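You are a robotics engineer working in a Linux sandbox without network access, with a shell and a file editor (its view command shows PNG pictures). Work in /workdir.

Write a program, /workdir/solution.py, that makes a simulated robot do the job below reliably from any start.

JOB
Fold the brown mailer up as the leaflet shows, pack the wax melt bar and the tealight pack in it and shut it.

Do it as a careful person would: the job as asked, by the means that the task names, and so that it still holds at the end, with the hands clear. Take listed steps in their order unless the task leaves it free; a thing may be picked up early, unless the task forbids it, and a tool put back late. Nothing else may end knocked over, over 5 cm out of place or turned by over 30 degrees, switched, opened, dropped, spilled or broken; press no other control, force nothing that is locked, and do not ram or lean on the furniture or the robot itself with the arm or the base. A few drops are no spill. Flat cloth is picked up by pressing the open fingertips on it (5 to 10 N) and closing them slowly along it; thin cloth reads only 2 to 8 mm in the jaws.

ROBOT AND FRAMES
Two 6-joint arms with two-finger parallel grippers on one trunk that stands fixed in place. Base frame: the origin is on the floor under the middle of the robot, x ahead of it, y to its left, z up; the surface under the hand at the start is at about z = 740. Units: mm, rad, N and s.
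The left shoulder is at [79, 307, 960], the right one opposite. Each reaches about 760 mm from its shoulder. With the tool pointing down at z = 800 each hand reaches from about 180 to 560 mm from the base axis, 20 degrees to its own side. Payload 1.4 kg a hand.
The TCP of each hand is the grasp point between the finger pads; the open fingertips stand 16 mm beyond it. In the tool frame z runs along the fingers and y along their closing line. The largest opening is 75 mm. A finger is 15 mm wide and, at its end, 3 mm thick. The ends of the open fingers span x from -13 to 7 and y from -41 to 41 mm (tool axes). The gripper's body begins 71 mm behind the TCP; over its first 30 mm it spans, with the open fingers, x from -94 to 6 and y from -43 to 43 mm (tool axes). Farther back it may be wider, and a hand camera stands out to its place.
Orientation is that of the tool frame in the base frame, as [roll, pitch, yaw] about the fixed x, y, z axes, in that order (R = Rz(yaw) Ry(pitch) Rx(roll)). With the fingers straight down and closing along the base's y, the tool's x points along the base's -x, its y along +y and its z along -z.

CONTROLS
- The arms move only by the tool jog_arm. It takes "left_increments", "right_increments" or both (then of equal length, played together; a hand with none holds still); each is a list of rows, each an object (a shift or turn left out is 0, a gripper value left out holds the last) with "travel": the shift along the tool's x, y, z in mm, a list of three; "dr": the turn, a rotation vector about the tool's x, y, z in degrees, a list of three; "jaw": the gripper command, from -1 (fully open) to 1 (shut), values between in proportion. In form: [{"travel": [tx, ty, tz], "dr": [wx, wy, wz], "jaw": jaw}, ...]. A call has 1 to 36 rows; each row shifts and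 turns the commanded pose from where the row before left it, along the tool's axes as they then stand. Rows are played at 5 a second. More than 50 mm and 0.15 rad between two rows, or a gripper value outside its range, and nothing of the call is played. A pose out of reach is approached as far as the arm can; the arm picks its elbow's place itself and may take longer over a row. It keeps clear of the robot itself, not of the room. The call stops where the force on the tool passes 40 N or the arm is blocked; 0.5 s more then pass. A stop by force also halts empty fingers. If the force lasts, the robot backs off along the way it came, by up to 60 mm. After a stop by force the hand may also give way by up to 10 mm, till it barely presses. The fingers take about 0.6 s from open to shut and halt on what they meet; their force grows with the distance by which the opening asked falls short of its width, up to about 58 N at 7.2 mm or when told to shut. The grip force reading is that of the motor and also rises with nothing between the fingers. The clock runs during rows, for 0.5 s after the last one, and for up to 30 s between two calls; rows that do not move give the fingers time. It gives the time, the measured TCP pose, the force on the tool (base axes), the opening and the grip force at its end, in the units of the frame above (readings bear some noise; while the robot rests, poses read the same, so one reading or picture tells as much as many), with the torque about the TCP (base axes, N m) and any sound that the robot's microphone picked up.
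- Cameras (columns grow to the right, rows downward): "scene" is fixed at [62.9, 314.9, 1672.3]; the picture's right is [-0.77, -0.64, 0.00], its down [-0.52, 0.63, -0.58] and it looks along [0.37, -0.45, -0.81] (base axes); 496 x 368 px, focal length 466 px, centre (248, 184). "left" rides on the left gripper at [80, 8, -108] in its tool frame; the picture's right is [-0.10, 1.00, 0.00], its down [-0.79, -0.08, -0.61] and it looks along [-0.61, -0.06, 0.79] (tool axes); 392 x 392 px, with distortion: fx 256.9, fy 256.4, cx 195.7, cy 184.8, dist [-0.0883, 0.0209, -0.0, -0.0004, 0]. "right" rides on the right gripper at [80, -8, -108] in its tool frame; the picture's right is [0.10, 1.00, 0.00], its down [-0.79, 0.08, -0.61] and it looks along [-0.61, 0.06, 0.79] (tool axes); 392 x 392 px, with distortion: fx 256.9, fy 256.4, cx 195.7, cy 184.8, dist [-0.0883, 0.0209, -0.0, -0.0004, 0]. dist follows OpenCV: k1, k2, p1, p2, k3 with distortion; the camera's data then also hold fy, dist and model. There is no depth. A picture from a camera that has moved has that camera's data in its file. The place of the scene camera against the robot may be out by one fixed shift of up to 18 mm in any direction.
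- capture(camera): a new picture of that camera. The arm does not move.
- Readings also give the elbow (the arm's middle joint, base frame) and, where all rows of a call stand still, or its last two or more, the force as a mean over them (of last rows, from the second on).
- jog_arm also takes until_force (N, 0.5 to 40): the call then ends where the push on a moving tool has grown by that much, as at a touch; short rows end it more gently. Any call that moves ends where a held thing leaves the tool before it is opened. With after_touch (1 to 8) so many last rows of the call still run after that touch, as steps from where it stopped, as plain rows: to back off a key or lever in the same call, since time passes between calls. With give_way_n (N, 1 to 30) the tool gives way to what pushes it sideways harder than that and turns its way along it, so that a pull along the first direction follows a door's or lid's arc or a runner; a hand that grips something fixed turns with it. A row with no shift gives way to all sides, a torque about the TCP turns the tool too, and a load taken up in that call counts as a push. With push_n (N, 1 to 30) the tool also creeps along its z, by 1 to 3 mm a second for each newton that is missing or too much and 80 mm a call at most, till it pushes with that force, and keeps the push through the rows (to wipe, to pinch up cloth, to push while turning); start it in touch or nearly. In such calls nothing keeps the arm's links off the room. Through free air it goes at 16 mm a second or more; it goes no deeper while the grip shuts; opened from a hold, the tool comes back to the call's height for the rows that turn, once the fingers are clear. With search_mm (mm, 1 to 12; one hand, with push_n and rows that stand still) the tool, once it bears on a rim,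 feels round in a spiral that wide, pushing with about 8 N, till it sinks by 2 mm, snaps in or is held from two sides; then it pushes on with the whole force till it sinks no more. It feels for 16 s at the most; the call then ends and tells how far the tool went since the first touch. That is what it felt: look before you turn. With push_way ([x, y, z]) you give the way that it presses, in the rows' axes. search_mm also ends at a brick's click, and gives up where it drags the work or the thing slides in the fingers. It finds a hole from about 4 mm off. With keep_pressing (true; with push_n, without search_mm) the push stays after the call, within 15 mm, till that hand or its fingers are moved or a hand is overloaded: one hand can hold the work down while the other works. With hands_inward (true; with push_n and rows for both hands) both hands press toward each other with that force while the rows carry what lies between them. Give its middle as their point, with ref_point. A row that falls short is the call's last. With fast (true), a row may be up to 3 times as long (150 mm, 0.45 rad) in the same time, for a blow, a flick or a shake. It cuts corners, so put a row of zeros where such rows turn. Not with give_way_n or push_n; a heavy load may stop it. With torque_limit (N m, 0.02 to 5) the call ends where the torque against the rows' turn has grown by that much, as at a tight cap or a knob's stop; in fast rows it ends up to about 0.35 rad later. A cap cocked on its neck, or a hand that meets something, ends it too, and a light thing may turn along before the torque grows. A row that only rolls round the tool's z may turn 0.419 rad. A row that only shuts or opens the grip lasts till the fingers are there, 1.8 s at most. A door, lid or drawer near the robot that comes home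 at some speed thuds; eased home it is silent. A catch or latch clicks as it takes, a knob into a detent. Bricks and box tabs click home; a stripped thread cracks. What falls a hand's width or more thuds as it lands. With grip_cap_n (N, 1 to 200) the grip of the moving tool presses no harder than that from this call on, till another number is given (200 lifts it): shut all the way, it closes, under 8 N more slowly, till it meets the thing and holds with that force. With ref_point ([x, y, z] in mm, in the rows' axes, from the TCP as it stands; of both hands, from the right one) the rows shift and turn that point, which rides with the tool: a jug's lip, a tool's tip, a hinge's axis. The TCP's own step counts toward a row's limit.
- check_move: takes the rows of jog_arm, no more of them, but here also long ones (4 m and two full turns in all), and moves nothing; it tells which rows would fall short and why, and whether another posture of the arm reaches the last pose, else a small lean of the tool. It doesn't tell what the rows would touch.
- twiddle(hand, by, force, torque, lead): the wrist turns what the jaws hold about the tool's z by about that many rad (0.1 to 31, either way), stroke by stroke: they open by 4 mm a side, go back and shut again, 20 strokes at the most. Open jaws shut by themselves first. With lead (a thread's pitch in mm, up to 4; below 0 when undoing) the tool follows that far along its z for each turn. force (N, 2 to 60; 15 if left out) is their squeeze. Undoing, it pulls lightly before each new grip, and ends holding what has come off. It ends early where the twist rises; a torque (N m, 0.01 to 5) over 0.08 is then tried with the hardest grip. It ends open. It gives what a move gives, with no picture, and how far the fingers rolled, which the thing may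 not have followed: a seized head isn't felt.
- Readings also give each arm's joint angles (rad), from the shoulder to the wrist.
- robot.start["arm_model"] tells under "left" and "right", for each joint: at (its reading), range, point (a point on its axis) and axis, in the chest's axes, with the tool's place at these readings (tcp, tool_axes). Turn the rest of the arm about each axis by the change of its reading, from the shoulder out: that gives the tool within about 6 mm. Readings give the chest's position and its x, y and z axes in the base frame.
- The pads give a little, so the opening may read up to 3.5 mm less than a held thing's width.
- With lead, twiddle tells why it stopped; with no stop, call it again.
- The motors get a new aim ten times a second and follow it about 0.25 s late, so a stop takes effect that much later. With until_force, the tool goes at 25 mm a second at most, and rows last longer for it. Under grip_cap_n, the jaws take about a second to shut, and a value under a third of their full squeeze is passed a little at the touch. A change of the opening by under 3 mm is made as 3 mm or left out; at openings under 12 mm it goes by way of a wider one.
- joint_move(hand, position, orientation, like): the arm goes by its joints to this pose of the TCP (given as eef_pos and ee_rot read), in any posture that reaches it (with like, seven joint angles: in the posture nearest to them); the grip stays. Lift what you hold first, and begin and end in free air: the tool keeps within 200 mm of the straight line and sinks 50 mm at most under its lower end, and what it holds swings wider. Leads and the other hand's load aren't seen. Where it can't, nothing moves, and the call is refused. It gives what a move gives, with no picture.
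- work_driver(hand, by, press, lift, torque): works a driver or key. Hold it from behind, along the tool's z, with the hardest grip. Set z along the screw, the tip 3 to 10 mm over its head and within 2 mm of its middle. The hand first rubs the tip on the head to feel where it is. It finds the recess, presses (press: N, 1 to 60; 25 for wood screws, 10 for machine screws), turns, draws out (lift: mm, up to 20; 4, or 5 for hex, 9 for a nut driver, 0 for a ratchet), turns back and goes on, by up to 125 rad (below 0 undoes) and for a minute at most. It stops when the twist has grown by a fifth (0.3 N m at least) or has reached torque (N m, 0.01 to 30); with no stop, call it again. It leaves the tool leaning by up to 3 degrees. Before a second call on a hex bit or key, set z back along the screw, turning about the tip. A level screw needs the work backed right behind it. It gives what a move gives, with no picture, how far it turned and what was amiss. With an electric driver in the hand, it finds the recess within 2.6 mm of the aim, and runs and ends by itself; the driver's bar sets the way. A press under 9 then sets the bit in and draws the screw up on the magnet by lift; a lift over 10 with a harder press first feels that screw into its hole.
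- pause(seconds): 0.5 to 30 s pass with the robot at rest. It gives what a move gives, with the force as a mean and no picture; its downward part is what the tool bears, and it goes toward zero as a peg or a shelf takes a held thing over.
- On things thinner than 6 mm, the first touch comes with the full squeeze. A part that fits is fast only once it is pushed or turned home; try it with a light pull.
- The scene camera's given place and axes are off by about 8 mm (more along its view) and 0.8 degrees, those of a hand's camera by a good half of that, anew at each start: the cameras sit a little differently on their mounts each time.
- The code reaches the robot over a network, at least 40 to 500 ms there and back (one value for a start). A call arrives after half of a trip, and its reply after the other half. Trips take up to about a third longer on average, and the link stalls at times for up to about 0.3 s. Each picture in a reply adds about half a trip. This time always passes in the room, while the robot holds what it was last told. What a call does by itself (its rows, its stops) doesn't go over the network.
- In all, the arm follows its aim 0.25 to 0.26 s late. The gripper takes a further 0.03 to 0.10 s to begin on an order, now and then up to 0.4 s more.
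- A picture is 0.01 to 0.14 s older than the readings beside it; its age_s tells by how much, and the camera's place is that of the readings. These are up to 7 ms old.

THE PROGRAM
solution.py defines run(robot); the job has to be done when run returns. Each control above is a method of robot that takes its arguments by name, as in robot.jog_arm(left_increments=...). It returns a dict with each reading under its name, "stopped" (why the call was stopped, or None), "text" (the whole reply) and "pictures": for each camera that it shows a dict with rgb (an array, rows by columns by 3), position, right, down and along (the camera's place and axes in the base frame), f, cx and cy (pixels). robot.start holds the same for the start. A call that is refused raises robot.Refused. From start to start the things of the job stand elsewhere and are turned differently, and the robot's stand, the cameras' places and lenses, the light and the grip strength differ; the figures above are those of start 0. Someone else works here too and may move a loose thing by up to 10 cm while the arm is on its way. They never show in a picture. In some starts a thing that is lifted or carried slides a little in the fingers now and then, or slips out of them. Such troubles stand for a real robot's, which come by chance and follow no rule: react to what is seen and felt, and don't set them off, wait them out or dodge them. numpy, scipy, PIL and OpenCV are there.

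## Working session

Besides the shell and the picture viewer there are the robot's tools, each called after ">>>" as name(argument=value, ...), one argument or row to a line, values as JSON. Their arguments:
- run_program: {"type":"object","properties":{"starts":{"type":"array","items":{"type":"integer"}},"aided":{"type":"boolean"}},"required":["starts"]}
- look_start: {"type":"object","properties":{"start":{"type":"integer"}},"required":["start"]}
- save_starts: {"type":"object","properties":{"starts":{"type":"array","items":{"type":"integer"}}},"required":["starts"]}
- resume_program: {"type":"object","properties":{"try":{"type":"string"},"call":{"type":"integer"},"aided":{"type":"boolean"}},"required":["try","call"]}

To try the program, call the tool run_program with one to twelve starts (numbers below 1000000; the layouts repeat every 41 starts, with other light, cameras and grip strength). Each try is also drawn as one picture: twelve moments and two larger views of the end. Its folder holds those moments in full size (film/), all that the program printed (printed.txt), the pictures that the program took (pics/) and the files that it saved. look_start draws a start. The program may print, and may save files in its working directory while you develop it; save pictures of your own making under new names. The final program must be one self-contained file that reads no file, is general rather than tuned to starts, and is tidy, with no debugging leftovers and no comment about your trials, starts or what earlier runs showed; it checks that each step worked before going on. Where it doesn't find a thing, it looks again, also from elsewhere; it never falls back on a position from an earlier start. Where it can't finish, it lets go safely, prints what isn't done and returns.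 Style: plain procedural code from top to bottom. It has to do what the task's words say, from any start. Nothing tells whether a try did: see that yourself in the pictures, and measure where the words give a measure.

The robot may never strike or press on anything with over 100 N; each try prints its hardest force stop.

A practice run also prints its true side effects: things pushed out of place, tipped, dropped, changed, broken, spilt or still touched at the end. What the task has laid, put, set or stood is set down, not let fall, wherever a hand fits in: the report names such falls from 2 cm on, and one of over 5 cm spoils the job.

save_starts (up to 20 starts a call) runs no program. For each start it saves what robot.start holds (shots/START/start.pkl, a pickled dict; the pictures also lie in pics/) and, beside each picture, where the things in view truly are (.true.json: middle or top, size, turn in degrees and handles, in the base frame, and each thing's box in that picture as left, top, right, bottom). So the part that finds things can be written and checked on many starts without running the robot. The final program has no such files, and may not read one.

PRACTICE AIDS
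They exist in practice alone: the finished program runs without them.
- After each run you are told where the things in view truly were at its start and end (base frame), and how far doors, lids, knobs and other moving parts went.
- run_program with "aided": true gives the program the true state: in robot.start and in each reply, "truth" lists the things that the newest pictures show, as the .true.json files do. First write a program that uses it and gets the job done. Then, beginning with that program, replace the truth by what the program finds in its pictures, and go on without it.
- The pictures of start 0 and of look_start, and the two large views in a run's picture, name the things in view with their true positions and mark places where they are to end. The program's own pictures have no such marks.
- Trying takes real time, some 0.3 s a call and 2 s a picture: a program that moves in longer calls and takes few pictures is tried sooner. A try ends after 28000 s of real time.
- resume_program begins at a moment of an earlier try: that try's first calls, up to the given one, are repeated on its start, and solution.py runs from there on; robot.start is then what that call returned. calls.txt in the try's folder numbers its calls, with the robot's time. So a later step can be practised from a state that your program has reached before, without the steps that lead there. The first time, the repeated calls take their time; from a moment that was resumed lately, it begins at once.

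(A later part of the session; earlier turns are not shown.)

```bash
cd /workdir/dev; ls; wc -l *.py; cat job.py
```

```text
B
X
b.sh
clash.py
dbg.py
dry.py
e1.py
ed.py
exp.py
final.py
from.py
it.py
it2.py
it3.py
items.py
job.py
job_087.py
job_101.py
kin.py
last.sh
lib0.py
loop.py
lv.py
main.py
mk.py
model.py
mont.py
motion.py
off.py
old
plot.py
pv.py
replay.py
see.py
sm.py
steps.py
strip.py
t1.py
t10.py
t11.py
t12.py
t2.py
t3.py
t4.py
t5.py
t6.py
t7.py
t8.py
t9.py
track.py
track_101.py
truth.py
upto.py
v1.py
v2.py
vis0.py
    78 clash.py
    80 dbg.py
     7 dry.py
   223 e1.py
     9 ed.py
     1 exp.py
    31 final.py
     1 from.py
    21 it.py
     9 it2.py
     7 it3.py
    15 items.py
   990 job.py
   609 job_087.py
   942 job_101.py
    35 kin.py
    34 lib0.py
    17 loop.py
    22 lv.py
    89 main.py
     6 mk.py
    49 model.py
    17 mont.py
   325 motion.py
    14 off.py
    19 plot.py
    48 pv.py
    27 replay.py
   207 see.py
     7 sm.py
   374 steps.py
    11 strip.py
    16 t1.py
    11 t10.py
    18 t11.py
    12 t12.py
    49 t2.py
    17 t3.py
    27 t4.py
    22 t5.py
    15 t6.py
    20 t7.py
     6 t8.py
    12 t9.py
   235 track.py
   234 track_101.py
    11 truth.py
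     1 upto.py
    13 v1.py
     9 v2.py
    20 vis0.py
  5072 total

# ---------------------------------------------------------------- places on the mailer
# The mailer's frame has its origin under the middle of the base, y toward the lid and z up.

def place(point, along, edge, force=(0, 0, 0), opening=None, side="right"):
    """A waypoint given in the mailer's frame; for the left hand x is mirrored."""
    flip = vec(SIGN[side], 1, 1)
    return way(state.box @ tool(flip * point, flip * along, flip * edge), state.box[:3, :3] @ (flip * force), opening)


def where(side):
    return apply(invert(state.box), tip(side)[:3, 3])


def slope(degrees, end=BACK):
    """The direction up a front or back wall that stands at this angle."""
    return vec(0, end * cosd(degrees), sind(degrees))


def on_wall(x, degrees, radius, end):
    return vec(x, end * HALF_DEPTH, 1.5) + radius * slope(degrees, end)


def swung(side, pose, point, axis, degrees):
    """The pose turned about a line of the mailer's frame."""
    flip = vec(SIGN[side], 1, 1)
    hinge = state.box @ frame(origin=flip * point)
    return hinge @ frame(about(flip * axis, SIGN[side] * degrees)) @ invert(hinge) @ pose


def above(pose, height):
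    return frame(origin=(0, 0, height)) @ pose


def both(make):
    return {side: make(side) for side in SIDES}


def hold_down(side, y, elevation, end, force=16):
    """Press the flat card onto the table with shut fingers."""
    point, along = vec(0, y, 3), -slope(elevation, end)
    move(speed=160, **{side: place(point - 70 * along, along, -EX, opening=0)})
    move(rest=1, **{side: way(touch(side, place(point, along, -EX).pose), -force * EZ)})


def ease_off(side):
    """Let the push of a hand die away where it stands."""
    state.arms[side].goal = read_joints(side)
    move(rest=2, **{side: goal(side)})


def back_off(side, distance, opening=None):
    ease_off(side)
    pose = goal(side)
    move(speed=140, options=dict(grip_cap_n=200),
         **{side: [way(pose, opening=opening)] * (1 if opening is None else 3) + [pose @ frame(origin=(0, 0, -distance))]})
    state.arms[side].grip = None
    anchor(side)


def shut(cap, **hands):
    """Shut the fingers with at most this force, and wait till they have met what lies between them."""
    for _ in range(5):
        before = both(opening_of)
        move(rest=4, options=dict(grip_cap_n=cap), **{side: way(pose, opening=0) for side, pose in hands.items()})
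        if all(opening_of(side) < 3 or before[side] - opening_of(side) < 1 for side in hands):
            return


def pinch(grip, cap=200, **hands):
    """Shut the fingers on a wall of the mailer."""
    shut(cap, **{side: point.pose for side, point in hands.items()})
    for side in hands:
        state.arms[side].grip = grip
        if not 1.0 < opening_of(side) < 12:
            print('  opening', opening_of(side))
            raise Trouble(f"the {side} hand missed the {grip}")


def check(name, least):
    if state.angles[name] < least:
        raise Trouble(f"the {name} panel does not stay folded")


def is_placed(target, mm, degrees):
    return np.linalg.norm((target - state.box)[:2, 3]) < mm and abs(wrap(heading(state.box) - heading(target))) < degrees


def free_middle(left, right):
    """The y nearest to the robot's middle that leaves this much room to the items on either side."""
    low, high = state.items["tealight pack"][1, 3] + 60 + right, state.items["wax melt bar"][1, 3] - 50 - left
    return np.clip(np.clip(0, low, high) if low < high else (low + high) / 2, -125, 80)


# ---------------------------------------------------------------- the flat blank, with its lid to the left

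def slide_blank(target):
    """One stroke: both hands press on the flat blank and slide it toward `target`; they go farther, as they slip."""
    middle, press = vec(0, 60, 0), 12
    swing = np.clip(1.35 * wrap(heading(target) - heading(state.box)), -50, 50)
    shift = 1.15 * (apply(target, middle) - apply(state.box, middle))

    def blank(share):
        centre = apply(state.box, middle) + share * shift
        return flat_pose(*centre[:2], heading(state.box) + share * swing) @ frame(origin=-middle)

    def choose_spot(side):
        spots = np.array([(x, y, 3) for x in range(-195, 196, 10) for y in range(-85, 251, 10) if abs(x) <= 55 or abs(y) <= 25], float)
        tracks = np.array([apply(blank(share), spots) for share in (0, 0.5, 1)])
        reach = np.linalg.norm((tracks - state.arms[side].points[0])[..., :2], axis=2)
        awkward = np.maximum(345 - tracks[..., 0], reach - 500).clip(0).max(0)
        outward = -SIGN[side] * (tracks - apply(blank(0.5), middle))[..., 1].mean(0)
        return spots[np.argmax(np.minimum(outward, 170) - 5 * awkward)]

    def hand(side, share, height=0, force=(0, 0, 0)):
        return way(tool(apply(blank(share), grips[side]) + height * EZ, vec(0.15, 0.35 * SIGN[side], -1), -EX), force, 0)

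    grips = both(choose_spot)
    move(speed=200, **both(lambda side: [hand(side, 0, 70), hand(side, 0, 12)]))
    move(speed=35, rest=1, **both(lambda side: hand(side, 0, -4)))
    grips = both(lambda side: apply(invert(blank(0)), tip(side)[:3, 3]))
    paths = both(lambda side: [hand(side, 0, 0, -press * EZ)] * 2)
    for side in SIDES:
        for share in np.linspace(0.25, 1, 4):
            along = unit(apply(blank(share), grips[side]) - apply(blank(share - 0.25), grips[side]))
            paths[side].append(hand(side, share, 0, press * (0.45 * along - EZ)))
    with suppress(Trouble):
        move(speed=150, rest=1, **paths)
    for side in SIDES:
        state.arms[side].goal = read_joints(side)
    move(speed=200, **both(lambda side: [goal(side), goal(side), above(goal(side), 140)]))
    anchor(*SIDES)
    expect(box=blank(0.75), mm=25, degrees=12)


def bring_blank():
    target = flat_pose(WORK_X, free_middle(225, 250) - 75, 3)
    for _ in range(10):
        if is_placed(target, 18, 7):
            return
        slide_blank(target)
        look()
    raise Trouble("the blank does not slide to where both hands reach it")


def lift_edge(push, top):
    """Push on the tuck flap's edge with one open finger of the left hand and carry it up by friction."""
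    gap, lean = 60, 8
    lengths = vec(WALL, LID, FLAP)

    def finger(y, z, degrees, force=(0, 0, 0)):
        return place(vec(0, y, z) + gap / 2 * slope(degrees, FRONT), -slope(90 - degrees), -EX, force, gap)

    def contact():
        return (where("left") - gap / 2 * slope(lean, FRONT))[1:]

    edge = HALF_DEPTH + lengths.sum()
    move(speed=160, left=[finger(edge + 12, max(contact()[1], 40), lean), finger(edge + 11, 20, lean)])
    touch("left", finger(edge + 10, 0, lean).pose, depth=4)
    y, z = contact()
    move(speed=20, rest=1, left=[finger(y, z, lean, (0, -force, -3)) for force in np.linspace(0, 8, 5)])
    move(speed=20, left=finger(contact()[0], z, lean, (0, -push, -2)))
    y, path = contact()[0] - lengths.sum(), []
    for root in np.arange(1.5, top + 0.1, 1.5):
        bends = np.cumsum([root, 1.15 * root, 0.4 * min(root, 16)])
        point = vec(y + lengths @ cosd(bends), z + lengths @ sind(bends))
        path.append(finger(*point, lean + bends[2], -push * slope(bends[2]) + (0.8 + root / 12) * slope(bends[2] + 90)))
    move(speed=60, rest=top // 3, left=path)
    move(speed=150, left=finger(*point + vec(32, 0), lean + bends[2]))


def lift_lid():
    """Bend the lid up a little, so that a finger can get under it."""
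    move(speed=160, right=place(vec(0, -40, 100), -slope(56, FRONT), -EX, opening=0), left=place(vec(0, 255, 130), -slope(82), -EX, opening=60))
    look()
    hold_down("right", -6, 56, FRONT)
    for attempt in range(4):
        lift_edge(5 + attempt, 9)
        lift_edge(7.5 + attempt, 21)
        expect(mm=3, degrees=2, back=(4, 4), lid=(4, 4), flap=(2, 3))
        look()
        if corner("flap", (0, FLAP_TIP))[2] > 10:
            return
    raise Trouble("the lid does not come off the table")


def scoop(radius, degrees, end, force=0.0):
    """Shut fingers that come from behind the lid, at a place measured from the front or back crease."""
    point = vec(0, end * HALF_DEPTH, 1.5) + radius * slope(degrees)
    return place(point, -slope(np.interp(point[2], (5, 40), (42, 35))), -EX, force * slope(degrees + 90), 0)


def reach_under(panel, edge, depth=14):
    """Slip the left fingertips between the table and the raised edge of the lid or its flap."""
    low = np.degrees(np.clip(0.35 * corner(panel, (0, HALF_DEPTH + edge))[2] - 1, 2, 7) / edge)
    move(speed=140, left=[scoop(edge + 55, 20, BACK), scoop(edge + 35, 7, BACK), scoop(edge + 20, low, BACK)])
    move(speed=50, left=scoop(edge - depth, low, BACK))


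def bend_wall(side, end, start, peak, hold, beyond=0.0, radius=47):
    """Push a wall or the tuck flap over from outside and keep it there while the crease sets."""
    def finger(degrees, force=0.0):
        point = on_wall(0, degrees, radius, end) - 5 * slope(degrees + 90, end) + beyond * EY
        return place(point, -slope(42 if degrees < 40 else 38, end), -EX, force * slope(degrees + 90, end), 0)

    force = peak / 25
    move(speed=70, **{side: [finger(a, force * a / peak) for a in np.linspace(start, peak, 8)]})
    for _ in range(2):
        behind = (goal(side) - tip(side))[:3, 3] @ state.box[:3, :3] @ slope(peak + 90, end)
        force += np.clip(0.25 * behind, -3, 3)
        move(rest=2 * hold, **{side: finger(peak, force)})
    peek('peak')
    move(speed=80, **{side: [finger(a) for a in np.linspace(peak - 10, 45, 6)]})


def crease_flap():
    if state.angles["flap"] > 50:
        return
    bring_blank()
    lift_lid()
    reach_under("flap", WALL + LID + FLAP, 18)
    back_off("right", 40)
    hold_down("right", 178, 48, FRONT, 14)
    bend_wall("left", BACK, 14, 122, 3, WALL + LID, 42)
    back_off("right", 90)
    back_off("left", 90)
    expect(mm=5, degrees=3, back=(3, 3), lid=(2, 3), flap=(65, 15))
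    look()
    check("flap", 50)


def start_front_crease():
    """With the front wall held on the table, swing the rest of the blank up about the front crease."""
    if state.angles["front"] > 18:
        return
    hold_down("right", -78, 50, FRONT)
    reach_under("lid", WALL + LID)
    move(speed=120, rest=8, left=[scoop(radius, degrees, FRONT, 1.5) for radius, degrees in
                                  ((245, 10), (240, 22), (230, 35), (220, 50), (215, 65), (212, 78), (210, 88))])
    peek('peak')
    move(speed=140, left=[scoop(215, 65, FRONT), scoop(225, 45, FRONT), scoop(250, 22, FRONT), scoop(340, 14, FRONT)])
    move(speed=30, right=[goal("right"), place(on_wall(0, 50, 30, FRONT) + 4 * EZ, -slope(60, FRONT), -EX)])
    move(speed=140, right=[place(vec(0, -85, 85), -slope(60, FRONT), -EX), place(vec(0, -150, 80), -slope(45, FRONT), -EX)],
         left=[place(vec(0, 300, 200), -slope(50), -EX), place(vec(0, 70, 170), -slope(75), -EX)])
    expect(mm=10, degrees=6, tilt=(12, 8), front=(35, 15), back=(3, 5), lid=(3, 4))
    look()
    check("front", 18)


def raise_front_wall():
    """The front wall has to stay nearly upright by itself, or its ears stand too high for the side walls."""
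    for peak in (155, 165, 175):
        if state.angles["front"] > 80.5:
            return
        hold_down("left", 30, 64, BACK)
        start = max(state.angles["front"] - 30, 0)
        move(speed=100, right=[place(vec(0, -135, 20 + start / 2), -slope(42, FRONT), -EX, opening=0), place(vec(0, -100, 8 + start / 2), -slope(42, FRONT), -EX)])
        bend_wall("right", FRONT, max(start, 25), peak, 8)
        back_off("left", 150)
        back_off("right", 70)
        expect(mm=6, degrees=4, tilt=(11, 6), front=(83, 8), back=(3, 5))
        look()
    check("front", 76)


def raise_back_wall():
    if state.angles["back"] > 45:
        return
    move(speed=160, right=[place(vec(0, -110, 130), -slope(55, FRONT), -EX), place(vec(0, -35, 100), -slope(70, FRONT), -EX)],
         left=[place(vec(0, 220, 230), -slope(50), -EX), place(vec(0, 300, 130), -slope(35), -EX)])
    hold_down("right", 0, 71, FRONT)
    expect(mm=3, degrees=2, front=(None, 5))
    look()
    reach_under("lid", WALL + LID)
    move(speed=100, left=[scoop(145, degrees, BACK, 1) for degrees in (12, 24, 36, 48)]
         + [scoop(120, 56, BACK, 1.5), scoop(90, 62, BACK, 2), scoop(76, 32, BACK, 1), scoop(50, 50, BACK, 1.5)])
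    bend_wall("left", BACK, 60, 108, 3)
    back_off("right", 130)
    move(speed=160, left=[scoop(170, 25, BACK), scoop(260, 40, BACK)])
    expect(mm=8, degrees=5, front=(None, 5), back=(59, 10), lid=(8, 10), flap=(None, 5))
    look()
    check("back", 45)


# ---------------------------------------------------------------- turning the lid away from the robot

def front_pinch(side, radius, lean, opening=None):
    """Fingers astride the front wall, leaning toward their own side."""
    degrees = state.angles["front"]
    along = -cosd(lean) * slope(degrees, FRONT) - sind(lean) * EX
    return place(on_wall(48 if lean else 35, degrees, radius, FRONT), along, EX if lean else -EX, opening=opening, side=side)


def hold_front(side, lean=30):
    if state.arms[side].grip == "front wall":
        return
    move(speed=150, **{side: [front_pinch(side, 135, lean, 40), front_pinch(side, 95, lean)]})
    look()
    move(speed=70, rest=1, **{side: [front_pinch(side, 75, lean), front_pinch(side, 38, lean)]})
    pinch("front wall", **{side: front_pinch(side, 38, lean)})


def carry_box(side, y, degrees=-90, x=WORK_X):
    """Slide the pinched mailer to another place on the table."""
    target = flat_pose(x, y, degrees)
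    if is_placed(target, 12, 5):
        return
    grip = invert(state.box) @ goal(side)
    raised = frame(origin=(0, 0, 3))
    move(speed=90, **{side: [raised @ blend(state.box, target, share) @ grip for share in np.linspace(0, 1, 7)] + [target @ grip]})
    expect(box=target, mm=10, degrees=6, front=(None, 3))
< truncated lines 421-749 >
...ove. Gives the item's place in it, or None."""
    fly(**{side: place(vec(-10, 0, 120), -EZ, EX, opening=72, side=side)})
    look()
    score, found = find_item(state.views[SIDES.index(side)], name, floor + ITEMS[name][2] / 2)
    offset = (invert(state.box) @ found)[:2, 3] if score > 0.4 else vec(99, 99)
    report_packed(name, score, offset)
    return offset if (abs(offset) < (45, 35)).all() else None


def check_grip(side, name):
    state.arms[side].grip = name if 34 < opening_of(side) < 48 else None
    if not state.arms[side].grip:
        raise Trouble(f"the {name} is not between the fingers")


def pick_up(side, name):
    grasp = leaning(grasp_of(side, locate(side, name)))
    report_item(name)
    move(speed=100, rest=1, **{side: [above(grasp, 50), grasp]})
    shut(14, **{side: grasp})
    check_grip(side, name)
    state.tried.add(name)
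    move(speed=130, **{side: above(grasp, 90)})
    check_grip(side, name)


def slip_of(side, name):
    """By how much the held item has slid along the mailer's width beyond what the walls allow."""
    middle = (tip(side) @ invert(leaning(np.eye(4))))[:3, 3]
    score, found = find_item(state.views[SIDES.index(side)], name, middle[2] - TABLE_Z - 9)
    slip = np.clip((found[:3, 3] - middle) @ state.box[:3, 0], -30, 30) if score > 0.55 else 0.0
    room = 68 - ITEMS[name][0] / 2
    print('  slip', round(score, 2), round(slip, 1))
    return slip - np.clip(slip, -room, room)


def set_down(side, name, x, floor):
    move(speed=60, rest=1, **{side: in_box(side, x, 0, floor - 1)})
    check_grip(side, name)
    show(side, 'down')
    move(rest=2, **{side: way(goal(side), opening=52)})
    state.arms[side].grip = None
    move(speed=100, options=dict(grip_cap_n=200), **{side: in_box(side, x, 0, 90)})


def carry_in(side, name, floor):
    fly(speed=160, **{side: in_box(side, 190 * SIGN[side], 0, 95)})
    check_grip(side, name)
    move(speed=120, **{side: in_box(side, 30 * SIGN[side], 0, 95)})
    look()
    check_grip(side, name)
    x = -slip_of(side, name)
    move(speed=60, **{side: [in_box(side, x, 0, 85), in_box(side, x, 0, 65)]})
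    set_down(side, name, x, floor)


def shift_packed(side, name, floor, offset, x):
    """Take an item again where it lies in the mailer, and set it down at x."""
    start = offset[0], np.clip(offset[1], -6, 6)
    move(speed=80, rest=1, **{side: [way(in_box(side, *start, 90), opening=58), in_box(side, *start, 65), in_box(side, *start, floor + 1)]})
    shut(14, **{side: goal(side)})
    check_grip(side, name)
    move(speed=40, **{side: [in_box(side, *start, floor + 8), in_box(side, x, 0, floor + 8)]})
    set_down(side, name, x, floor)


def pack(side, name, floor, middle, slack):
    """Lay an item in the middle of the mailer, so that the lid's wings pass on both sides of it."""
    if state.arms[side].grip != name and (name not in state.tried or find_packed(side, name, floor) is None):
        pick_up(side, name)
    if state.arms[side].grip == name:
        carry_in(side, name, floor)
    for _ in range(4):
        offset = find_packed(side, name, floor)
        if offset is None:
            break
        if abs(offset[0] - middle) < slack:
            return fly(**{side: beside(side)})
        shift_packed(side, name, floor, offset, middle)
    raise Trouble(f"the {name} does not lie in the middle of the mailer")


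def pack_tealights():
    pack("right", "tealight pack", 3, 4, 3)


def pack_wax():
    pack("left", "wax melt bar", 22, 2, 9)


# ---------------------------------------------------------------- wings, tuck flap and lid

SHUT, TUCKED, SPRUNG = {"lid": 91, "flap": 88}, {"lid": 78, "flap": 99}, {"lid": 44, "flap": 68}


def wing_corner(side, x, off, gap=50, force=0, swing=6):
    """The front fingertip on the wing's outer face, the other one behind the lid."""
    return lid_finger(side, (x, 42 + 0.35 * (x - 56), off), state.angles["lid"], 21, swing, gap, -force * EX)


def expect_wing(side, angle, doubt):
    expect(mm=4, degrees=2, lid=(None, 3), **{side + " lid wing": (angle, doubt)})


def crease_wings():
    """Each hand pinches a wing; they turn them in one after the other, as the arms would meet otherwise."""
    fly(**both(lambda side: at_wing(side, 110)))
    move(speed=100, **both(lambda side: at_wing(side, 85)))
    look()
    move(speed=70, **both(lambda side: [at_wing(side, 70), at_wing(side, 30)]))
    pinch("wing", 12, **both(lambda side: at_wing(side, 30)))
    expect(box=flat_pose(WORK_X, np.clip(state.box[1, 3], -50, 50), -90), mm=6, degrees=3)
    for left, right in (((45,) * 6, (45, 60, 75, 90, 102, 112)), ((45, 50, 60, 75, 90, 102, 112), (98, 84, 70, 58, 52, 52, 52)), ((100,), (58,))):
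        move(speed=100, rest=2, left=[wing_pinch("left", a) for a in left], right=[wing_pinch("right", a) for a in right])
    expect_wing("left", 100, 5)


def leave_wing(side):
    move(speed=110, options=dict(grip_cap_n=200),
         **{side: [wing_pinch(side, 58, gap=30)] * 3 + [wing_pinch(side, 56, 85, 30), wing_pinch(side, 30, 90, 50), wing_corner(side, 140, 29)]})
    expect_wing(side, 57, 6)


def clamp_wings(*sides):
    """Push wings in from outside and clamp them nearly flat on the lid; a hand that has none to push holds against that."""
    def stage(speed, *stages, rest=0):
        holders = {side: [way(goal(side), -force * SIGN[side] * state.box[:3, 0]) for *_, force, _ in stages] for side in SIDES}
        move(speed=speed, rest=rest, **holders | {side: [wing_corner(side, *values) for values in stages] for side in sides})

    look()
    stage(50, (125, 30, 50, 0, 6), (100, 30, 50, 0, 6), (86, 30, 50, 1, 6), (76, 30, 50, 2, 6), (67, 30, 50, 2.5, 6))
    stage(35, (58, 28, 38, 2, 4), (52, 18, 25, 1, 2))
    stage(20, (52, 13, 15, 0, 0), rest=8)
    peek('clamped')
    for side in sides:
        state.arms[side].grip = "wing"
        expect_wing(side, 159, 5)


def release_wing(side):
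    """Slide outward before opening wide, or the wing wedges between the pads as it springs back."""
    move(speed=30, options=dict(grip_cap_n=200), **{side: [wing_corner(side, 52, 15, 20)] * 3 + [wing_corner(side, 64, 18, 24), wing_corner(side, 82, 22, 32)]})
    move(speed=100, **{side: wing_corner(side, 140, 29)})
    state.arms[side].grip = None
    expect_wing(side, 98, 7)
    look()
    check(side + " lid wing", 80)


def bend_lid_forward():
    """The left hand turns the clamped lid over the box, so that it stays leaning forward."""
    pinch("wing", 20, left=way(goal("left")))
    held, lid = goal("left"), state.angles["lid"]
    move(speed=90, rest=12, left=[swung("left", held, on_lid(0, 0), EX, a - lid) for a in np.linspace(lid, 62, 8)])
    peek('forward')
    target = flat_pose(WORK_X - 10, np.clip(state.box[1, 3], -40, 40), -90)
    move(speed=70, left=[blend(state.box, target, share) @ invert(state.box) @ swung("left", held, on_lid(0, 0), EX, a - lid)
                         for a, share in ((44, 0.3), (26, 1))])
    expect(box=target, mm=10, degrees=4, lid=(26, 5), flap=(None, 4))


def fold_wings():
    """A wing that has been pressed flat stays past upright, and so goes inside the side wall."""
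    if state.angles["lid"] > 10:
        return
    look()
    centre_box()
    if min(state.angles[side + " lid wing"] for side in SIDES) < 80:
        crease_wings()
        leave_wing("right")
        clamp_wings("right")
        move(speed=100, left=[wing_pinch("left", a) for a in (84, 70, 58)])
        leave_wing("left")
        clamp_wings("left")
    else:
        fly(**both(lambda side: wing_corner(side, 150, 30)))
        clamp_wings(*SIDES)
    release_wing("right")
    move(speed=150, right=lid_finger("right", (190, 100, 50), state.angles["lid"], 30, 12))
    bend_lid_forward()
    release_wing("left")


def on_lid(lid, up, off=0.0):
    return on_wall(0, 90, WALL, BACK) + up * slope(90 + lid) + off * slope(lid)


def backstop(behind, away=0, force=0):
    """The left fingertips behind the back wall."""
    return place(vec(0, 59 + behind, 44) + away * vec(0.75, 0.15, 0.6), -vec(0.75, 0.3, 0.6), -EY, -force * EY, 0, "left")


def fingers_across(front, rear, force):
    """The right hand's open fingers, one behind the other, with their tips at these points."""
    down = np.cross(unit(rear - front), EX)
    return place((front + rear) / 2 - 3 * down, cosd(30) * down - sind(30) * EX, EX, force, np.linalg.norm(rear - front) + 2)


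def over_ridge(lid, flap, height=0, push=0, down=0, radius=38):
    """One fingertip on the tuck flap and the other on the lid; the push points at the lid's crease."""
    front = on_lid(lid, LID) + radius * slope(90 + lid + flap) + 1.5 * slope(lid + flap)
    behind = np.sqrt(48 ** 2 - (radius * sind(flap)) ** 2) - radius * cosd(flap)
    return fingers_across(front + height * EZ, on_lid(lid, LID - behind, 1.5) + height * EZ, push * unit(on_lid(0, 0) - front) - down * EZ)


def over_lid(lid, up, off=1.5, force=0):
    """The rear fingertip on the lid, the front one out beyond the flap."""
    return fingers_across(on_lid(lid, up, off) + vec(0, -62, 6), on_lid(lid, up, off), -force * EZ)


def back_box():
    """Set the left fingertips against the back wall, so that the box cannot slide away."""
    nearer = np.clip(state.box[0, 3] - WORK_X + 4, 4, 30)
    move(speed=70, left=[backstop(0, 100), backstop(14), backstop(-nearer)])
    expect(box=state.box @ frame(origin=-nearer * EY), mm=5, degrees=3)
    move(speed=70, right=over_ridge(state.angles["lid"], state.angles["flap"], 25))
    look()


def squeeze_flap():
    """Bend the tuck flap in so far that its edge passes behind the front wall. Gives the push that this takes."""
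    lid, flap, push, held = state.angles["lid"], state.angles["flap"], 3.0, goal("left")
    move(speed=40, right=over_ridge(lid, flap))
    shares = np.linspace(0.2, 1, 5)
    for enough in (112, 108, 106, 104):
        move(speed=40, rest=3, left=[way(held, -0.6 * push * share * state.box[:3, 1]) for share in shares],
             right=[over_ridge(lid + (42 - lid) * np.sqrt(share), flap + (115 - flap) * share, 0, push * share) for share in shares])
        expect(mm=2, degrees=1, lid=(44, 6), flap=(108, 12))
        look()
        show('right'); show('left')
        if state.angles["flap"] > enough:
            return push
        push, shares = push + min(0.16 * (117 - state.angles["flap"]), 2), [1]
    raise Trouble("the tuck flap does not bend in")


def tuck_flap():
    """Bring the lid down with the flap squeezed in; once that is well behind the front wall, its friction holds the lid."""
    push = squeeze_flap()
    path = (50, 58, 65, 70)
    for down in (2.5, 5, 7):
        move(speed=30, rest=2, right=[over_ridge(lid, 115, 0, push, down * (lid - 42) / 28) for lid in path])
        expect(mm=3, degrees=2, lid=(68, 6), flap=(112, 6))
        look()
        show('right'); show('left')
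        path = path[-1:]
        if state.angles["lid"] > 66:
            break
    move(speed=40, left=goal("left"), rest=2, right=[over_ridge(75, 104, 0, 0, down + 1, 25), over_lid(80, 56, force=6), over_lid(83, 58, force=9)])
    peek('tucked')
    move(speed=80, right=over_lid(78, 60, 45))
    expect(mm=6, degrees=3, lid=(76, 8), flap=(98, 8))
    look(SHUT, SPRUNG)
    check("flap", 82)


def look_at_lid():
    fly(left=backstop(-85, 170), right=lid_finger("right", (190, 100, 50), 0, 30, 12))
    look(SHUT, TUCKED, SPRUNG)


def press_lid():
    move(speed=60, right=[over_lid(state.angles["lid"], 82, 20), over_lid(state.angles["lid"], 82)])
    move(speed=40, rest=15, right=[over_lid(85, 82, force=4), over_lid(91, 82, force=9)])
    peek('pressed')
    move(speed=60, right=[over_lid(90, 82, 4), over_lid(90, 82, 90)])
    expect(mm=6, degrees=3, lid=(91, 4), flap=(88, 4))


def shut_lid():
    look_at_lid()
    if state.angles["lid"] > 85:
        return
    fly(right=over_ridge(state.angles["lid"], state.angles["flap"], 60))
    look()
    if state.angles["lid"] < 60 or state.angles["flap"] < 82:
        back_box()
        tuck_flap()
        move(speed=80, left=[backstop(12), backstop(0, 100)])
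    press_lid()
    look_at_lid()
    check("lid", 85)


# ---------------------------------------------------------------- the whole job

def overlook(y=170):
    fly(**both(lambda side: way(tool(vec(320, -SIGN[side] * y, 950), -EZ, -EX), opening=75)))


def survey():
    """Find the blank and the items, and learn how the hands' cameras sit."""
    views = [take_view(camera, picture) for camera, picture in state.robot.start["pictures"].items()]
    note_items(views)
    for y in (170, 300, 420):
        overlook(y)
        views = [take_view(camera) for camera in ("scene", *SIDES)]
        for view in views[1:]:
            state.arms[view.camera].mount = find_mount(view.camera, view.picture)
        found = search(views, state.belief)
        if quality(found) > SURE:
            settle(views, found)
        note_items(views)
        if state.views and len(state.items) == len(ITEMS):
            return
    raise Trouble("the blank and both items are not to be found")


def withdraw(side):
    """Let go of the mailer and draw the hand back the way it points, as far as the trunk allows, then up."""
    arm, pose = state.arms[side], goal(side)
    if pose[2, 3] > TABLE_Z + 190:
        return
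    if arm.grip not in ITEMS:
        room = (apply(pose, (0, 0, -200))[0] - 190) / max(pose[0, 2], 0.1)
        with suppress(Trouble):
            back_off(side, np.clip(room, 40, 130), np.clip(opening_of(side) + 14, 36, 75) if opening_of(side) > 1 else None)
        pose, arm.grip = goal(side), None
    point = np.maximum(pose[:3, 3] - 40 * SIGN[side] * EY * (arm.grip is None), (330, -600, TABLE_Z + 200))
    with suppress(Trouble):
        move(speed=140, **{side: frame(pose[:3, :3], point)})


def stand_clear():
    for side in sorted(SIDES, key=lambda side: state.arms[side].grip is not None):
        withdraw(side)
    for side in SIDES:
        if state.arms[side].grip not in ITEMS:
            move(options=dict(grip_cap_n=200), **{side: goal(side)})
            fly(**{side: way(tool(vec(320, -SIGN[side] * 200, 950), -EZ, -EX), opening=75)})


def recover():
    """After a mishap: take the hands away and see how things stand."""
    stand_clear()
    expect(**{name: (0.6 * angle, 8) for name, angle in state.angles.items() if angle > 120})
    if state.views:
        look_anew()


def put_back(side):
    """Set a held item down where it was taken."""
    grasp = leaning(grasp_of(side, state.items[state.arms[side].grip]))
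    fly(speed=160, **{side: above(grasp, 90)})
    move(speed=80, rest=1, **{side: grasp})
    move(rest=3, **{side: way(grasp, opening=60)})
    state.arms[side].grip = None


STEPS = [survey, crease_flap, start_front_crease, raise_front_wall, raise_back_wall, turn_mailer, fold_right_ears, fold_left_ears,
         raise_left_side, close_left_side, close_right_side, pack_tealights, pack_wax, fold_wings, shut_lid]
```

```bash
cd /workdir/dev; sed -n 300,640p job.py
```

```text
    pinch("front wall", **{side: front_pinch(side, 38, lean)})


def carry_box(side, y, degrees=-90, x=WORK_X):
    """Slide the pinched mailer to another place on the table."""
    target = flat_pose(x, y, degrees)
    if is_placed(target, 12, 5):
        return
    grip = invert(state.box) @ goal(side)
    raised = frame(origin=(0, 0, 3))
    move(speed=90, **{side: [raised @ blend(state.box, target, share) @ grip for share in np.linspace(0, 1, 7)] + [target @ grip]})
    expect(box=target, mm=10, degrees=6, front=(None, 3))


def turn_mailer():
    if heading(state.box) < -50:
        return
    note_items(state.views + [take_view("scene")])
    hold_front("right", 0)
    middle = free_middle(250, 250)
    move(speed=200, left=tool(vec(330, middle + 330, 960), vec(0.2, -0.2, -1), -EX))
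    carry_box("right", middle, -62)
    back_off("right", 70, 40)
    move(speed=200, right=tool(vec(330, middle - 260, 900), vec(0.2, 0.4, -1), -EX))
    look()


# ---------------------------------------------------------------- ears and side walls

def side_finger(side, point, elevation, lean=25, force=(0, 0, 0), gap=0):
    """The inner fingertip of a hand that comes from its own side, leaning away from the lid."""
    down = vec(-cosd(elevation), 0, -sind(elevation))
    middle = vec(*point) + gap / 2 * vec(sind(elevation), 0, -cosd(elevation))
    return place(middle, cosd(lean) * down + sind(lean) * EY, -EY, force, gap, side)


def beside(side):
    return side_finger(side, (190, -80, 150), 42, 10)


def push_ear(side, end, peak):
    name = "front" if end == FRONT else "back"
    if state.angles[f"{side} {name} ear"] > 68:
        return

    def finger(degrees, radius=36, force=0.0):
        inward = slope(state.angles[name] + 90, end)
        out, ahead = cosd(degrees) * EX + sind(degrees) * inward, cosd(degrees) * inward - sind(degrees) * EX
        point = on_wall(84.9, state.angles[name], 30, end) + radius * out - 5 * ahead
        return side_finger(side, point, 32, 20 + 10 * end, -force * EX)

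    move(speed=150, **{side: [finger(-10, 85), finger(-16, 50), finger(-20)]})
    move(speed=50, rest=30, **{side: [finger(a, force=max(0, a - 30) / 60) for a in np.linspace(0, peak, 8)]})
    peek('peak')
    move(speed=90, **{side: [finger(a) for a in np.linspace(peak - 15, 50, 4)] + [finger(30, 80), side_finger(side, (190, -20, 100), 45)]})
    expect(mm=4, degrees=3, **{name: (None, 5), f"{side} {name} ear": (83, 15)})
    look()
    check(f"{side} {name} ear", 68)


def fold_ears(side):
    holder = OTHER[side]
    move(speed=150, rest=2, **{holder: way(goal(holder), -14 * EZ), side: side_finger(side, (190, -20, 100), 45)})
    look()
    push_ear(side, FRONT, 143)
    push_ear(side, BACK, 148)


def fold_right_ears():
    hold_front("left")
    carry_box("left", free_middle(250, 250))
    fold_ears("right")
    move(speed=150, right=side_finger("right", (150, -30, 140), 70))


def fold_left_ears():
    hold_front("right")
    if state.arms["left"].grip:
        back_off("left", 90, 40)
    expect(mm=4, degrees=3, front=(None, 5))
    fold_ears("left")


def raise_side(side):
    """The other hand tips the mailer, so that this one gets under the side wall and can push it up."""
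    if state.angles[side + " outer"] > 35:
        return
    holder = OTHER[side]
    held = goal(holder)
    move(speed=120, **{holder: [way(held, -3 * EZ), way(swung(side, held, vec(-88, 0, 0), EY, -9), -3 * EZ)],
                       side: [side_finger(side, (250, 0, 75), 40), side_finger(side, (243, 0, 40), 40)]})
    peek('tipped')
    move(speed=70, **{side: [side_finger(side, (236, 0, 16), 40), side_finger(side, (203, 0, 16), 40)]})
    move(speed=60, **{holder: [way(held), way(held, -14 * EZ)], side: side_finger(side, (195, 0, 30), 38)})
    move(speed=80, **{side: [side_finger(side, (160, 0, 45), 35), side_finger(side, (120, 0, 48), 35)]})
    move(speed=60, rest=10, **{side: side_finger(side, (92, 0, 48), 35, force=-2 * EX)})
    move(speed=100, **{side: [side_finger(side, (130, 0, 40), 35), side_finger(side, (200, 0, 50), 35)]})
    expect(mm=6, degrees=4, front=(None, 5), back=(None, 4), **{side + " outer": (50, 15), side + " top": (2, 4), side + " inner": (2, 4)})
    look()
    check(side + " outer", 35)


def raise_left_side():
    hold_front("right")
    raise_side("left")
    move(speed=150, left=side_finger("left", (290, 0, 110), 45))
    carry_box("right", free_middle(180, 250), x=WORK_X - 20)
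    held, angle = goal("right"), state.angles["front"]
    hinge = on_wall(0, 0, 0, FRONT)
    move(speed=40, rest=5, right=way(swung("right", held, hinge, EX, angle - 95), -10 * EZ))
    move(speed=40, right=swung("right", held, hinge, EX, angle - 87))
    back_off("right", 90, 40)
    expect(mm=8, degrees=5, front=(85, 4))
    look()


def ear_pinch(wall, back=0, force=(0, 0, 0), opening=None):
    """The right hand's fingers astride the right back ear."""
    point = on_wall(88, wall, 34, BACK) + 22 * slope(wall + 90) + back * slope(wall + 65)
    return place(point, -slope(wall + 54), -EY, force, opening)


def lid_finger(side, point, lid, elevation, swing=0, gap=0, push=(0, 0, 0)):
    """The front fingertip at (across, up the lid, off its inner face); the hand comes from its own side."""
    axes = np.stack([EX, slope(90 + lid), slope(180 + lid)], 1)
    back = vec(cosd(elevation) * cosd(swing), sind(elevation), cosd(elevation) * sind(swing))
    middle = vec(*point) - gap / 2 * vec(-sind(swing), 0, cosd(swing))
    return place(on_wall(0, 90, WALL, BACK) + axes @ middle, -axes @ back, -axes[:, 1], axes @ push, gap, side)


def wing_pinch(side, wing, radius=30, gap=0, lid=None):
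    """Fingers astride a wing of the lid that stands at this angle."""
    swing = max(wing, 16)
    point = vec(77 + radius * cosd(wing), 50 + 0.3 * (radius - 30), radius * sind(wing)) + gap / 2 * vec(-sind(swing), 0, cosd(swing))
    return lid_finger(side, point, state.angles["back"] - 90 + state.angles["lid"] if lid is None else lid, 14, swing, gap)


def at_wing(side, radius):
    return wing_pinch(side, state.angles[side + " lid wing"], radius, 56)


def bend_lid_back():
    """The left hand twists the lid back by its wing, out of the way of the hands."""
    if state.angles["lid"] < -24:
        return
    move(speed=150, left=[at_wing("left", 125), at_wing("left", 90)])
    look()
    move(speed=80, left=[at_wing("left", 70), at_wing("left", 24)])
    pinch("wing", left=wing_pinch("left", 16, 24))
    move(speed=70, rest=10, left=[wing_pinch("left", 30, 24, lid=a) for a in np.linspace(state.angles["lid"], -70, 6)])
    peek('lid back')
    move(speed=90, left=[wing_pinch("left", 22, 24, lid=a) for a in (-55, -40)])
    back_off("left", 80, 40)
    move(speed=150, left=[side_finger("left", (240, 0, 120), 35), side_finger("left", (205, 0, 55), 35)])
    expect(mm=6, degrees=4, back=(85, 6), lid=(-36, 8), **{"left lid wing": (15, 8)})
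    look()
    if state.angles["lid"] > -24:
        raise Trouble("the lid does not stay bent back")


def square_back_wall():
    """The right hand takes the back wall by its ear and holds it upright."""
    wall = state.angles["back"]
    move(speed=150, right=[ear_pinch(wall, 110, opening=40), ear_pinch(wall, 60)])
    look()
    wall = state.angles["back"]
    move(speed=60, rest=1, right=[ear_pinch(wall, 45), ear_pinch(wall)])
    pinch("back ear", right=ear_pinch(wall))
    command = 88
    move(speed=50, rest=2, right=[ear_pinch(a, 0, -3 * k * EZ) for k, a in enumerate(np.linspace(wall, command, 5))])
    expect(mm=6, degrees=4, tilt=(1, 3), back=(87, 8), **{"right back ear": (88, 4)})
    look()
    check("back", 75)
    bend_lid_back()
    move(speed=150, left=side_finger("left", (205, 0, 55), 35))
    for _ in range(4):
        if abs(state.angles["back"] - 87.5) < 3.5:
            return
        command += np.clip(0.8 * (87.5 - state.angles["back"]), -8, 8)
        move(speed=50, rest=2, right=ear_pinch(command, 0, -12 * EZ))
        expect(mm=4, degrees=3, back=(87.5, 5))
        look()
    raise Trouble("the back wall cannot be held upright")


def straddle(side, inner, outer, down=0):
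    """Open fingers with their tips at two places (x, z) of the side wall's cross-section."""
    across = vec(*outer) - inner
    elevation = 90 + np.degrees(np.arctan2(across[1], across[0]))
    return side_finger(side, (inner[0], -4, inner[1]), elevation, 25, -down * EZ, np.linalg.norm(across))


def astride(side, z, gap, down=0):
    return side_finger(side, (85 - gap / 2, -4, z), 90, 25, -down * EZ, gap)


def roll_side(side):
    """One finger keeps the outer wall upright while the other rolls the inner wall over the ears."""
    move(speed=70, **{side: [side_finger(side, (130, 0, 48), 35), side_finger(side, (102, 0, 48), 35)]})
    move(speed=80, **{side: [side_finger(side, (108, 0, 70), 35, gap=20), side_finger(side, (112, 0, 100), 35, gap=60), straddle(side, (60, 106), (102, 44))]})
    move(speed=50, **{side: straddle(side, (36, 70), (96, 38), 1)})
    move(speed=40, **{side: [straddle(side, (38, 42), (93, 28), 2), straddle(side, (50, 22), (92, 17), 2), straddle(side, (58, 14), (91, 13))]})
    peek('rolled')


def seat_side(side, clicks):
    """Squeeze the double wall and rock it, so that the tab sweeps across its slot. Gives the x of the wall's middle."""
    move(speed=30, rest=5, options=dict(grip_cap_n=200), **{side: astride(side, 17, 0)})
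    ease_off(side)
    grip, pivot = goal(side), vec(abs(where(side)[0]), 0, 45)

    def rocked(degrees, down=0, gap=0):
        return way(swung(side, grip, pivot, EY, degrees), -down * EZ, gap)

    for down in (0, 13, 16):
        if state.clicks == clicks:
            move(rest=1, **{side: rocked(0, gap=14)})
            move(rest=5, options=dict(grip_cap_n=10), **{side: rocked(6)})
            move(speed=4, rest=2, **{side: [rocked(6, down), rocked(-1, down)]})
            move(rest=1, **{side: rocked(0)})
            peek('rocked %d' % down)
    move(rest=1, options=dict(grip_cap_n=200), **{side: astride(side, 24, 28)})
    return pivot[0]


def press_side(side, middle, clicks):
    """Press on the inner edge of the double wall's top, so that the tab goes all the way into its slot."""
    def finger(x, z, down=0):
        return side_finger(side, (x, -4, z), 90, 25, -down * EZ)

    move(speed=100, **{side: astride(side, 85, 28)})
    for x in middle - vec(2.5, 5.5, 0):
        if state.clicks == clicks:
            move(speed=60, rest=2, **{side: [finger(x, 85), finger(x, 74)]})
            move(speed=20, rest=4, **{side: [finger(x, 64), finger(x, 62, 9), finger(x, 60, 18)]})
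            show(side, 'pressed')
            move(speed=80, **{side: [finger(x, 64), finger(x, 85)]})
    move(speed=60, **{side: astride(side, 85, 28)})


def close_side(side):
    parts = {"outer": (89.6, 1), "top": (81, 4), "inner": (99, 4), "front ear": (89.5, 1), "back ear": (89.5, 1)}
    parts = {f"{side} {part}": angle for part, angle in parts.items()}
    clicks = state.clicks
    try:
        roll_side(side)
        middle = seat_side(side, clicks)
        if state.clicks == clicks:
            press_side(side, middle, clicks)
    finally:
        expect(mm=5, degrees=3, front=(88, 3), back=(88, 3), **parts)
        if state.clicks > clicks:
            state.locked |= {"front", "back", *parts}
    if state.clicks == clicks:
        raise Trouble(f"the {side} side wall does not click home")


def close_left_side():
    if "left outer" not in state.locked:
        square_back_wall()
        close_side("left")


def hold_side(side):
    """Take the mailer by a finished side wall."""
    if not state.arms[OTHER[side]].grip:
        move(speed=150, **{side: astride(side, 110, 36)})
        look()
    move(speed=70, **{side: astride(side, 30, 28)})
    pinch("side wall", **{side: astride(side, 30, 0)})


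def close_right_side():
    if "right outer" in state.locked:
        return
    hold_side("left")
    if state.arms["right"].grip:
        back_off("right", 90, 40)
    fly(right=side_finger("right", (200, -30, 140), 50))
    carry_box("left", free_middle(180, 250))
    move(rest=1, left=way(goal("left"), -12 * EZ))
    look()
    raise_side("right")
    close_side("right")
    move(speed=120, right=[astride("right", 100, 30), beside("right")])
    ease_off("left")
    centre_box()


def centre_box():
    """Bring the open box to where both hands reach all of it."""
    y = free_middle(180, 180)
    if not is_placed(flat_pose(WORK_X, y, -90), 20, 7):
        if not state.arms["left"].grip:
            hold_side("left")
        carry_box("left", y)
    if state.arms["left"].grip:
        back_off("left", 80, 34)
        fly(left=beside("left"))
        look()


# ---------------------------------------------------------------- packing

def leaning(pose):
    """The grip on an item: a little off its middle, and leaning the way of the camera."""
    return pose @ frame(about(EY, -14), (10, 0, 0))


def grasp_of(side, item):
    """Of the two ways to take an item across its width, the one with the camera on the outer side if the wrist allows."""
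    outward = item[:3, 0] * np.sign(-SIGN[side] * item[1, 0] + 1e-9)
    choices = [tool(item[:3, 3] + 7 * EZ, -EZ, way_round * outward) for way_round in (1, -1)]
    return choices[int(abs(posture(side, choices[0])[0][5]) > 1.9)]


def locate(side, name):
    """Look down on an item until it shows clearly under the hand; where it does not show, look along the table."""
    places = [flat_pose(x, -SIGN[side] * y, 90) for y in (330, 450, 210) for x in (440, 330)]
    guess = state.items[name]
    for _ in range(10):
        fly(**{side: way(above(grasp_of(side, guess), 125), opening=72)})
        score, found = find_item(take_view(side), name)
        if score > 0.75 and np.linalg.norm((found - guess)[:2, 3]) < 30:
            state.items[name] = found
            return found
        if score < 0.4:
            score, found = find_item(take_view("scene"), name)
            if score < 0.62 or np.linalg.norm((found - guess)[:2, 3]) < 30:
                found, places = places[0], places[1:] + places[:1]
        guess = found
    raise Trouble(f"the {name} is not to be found")


def in_box(side, x, y, height):
    """The grip on an item whose underside is at this place in the mailer."""
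    return leaning(place(vec(SIGN[side] * x, y, height + 7), -EZ, EX, side=side).pose)


def find_packed(side, name, floor):
    """Look into the mailer from above. Gives the item's place in it, or None."""
```

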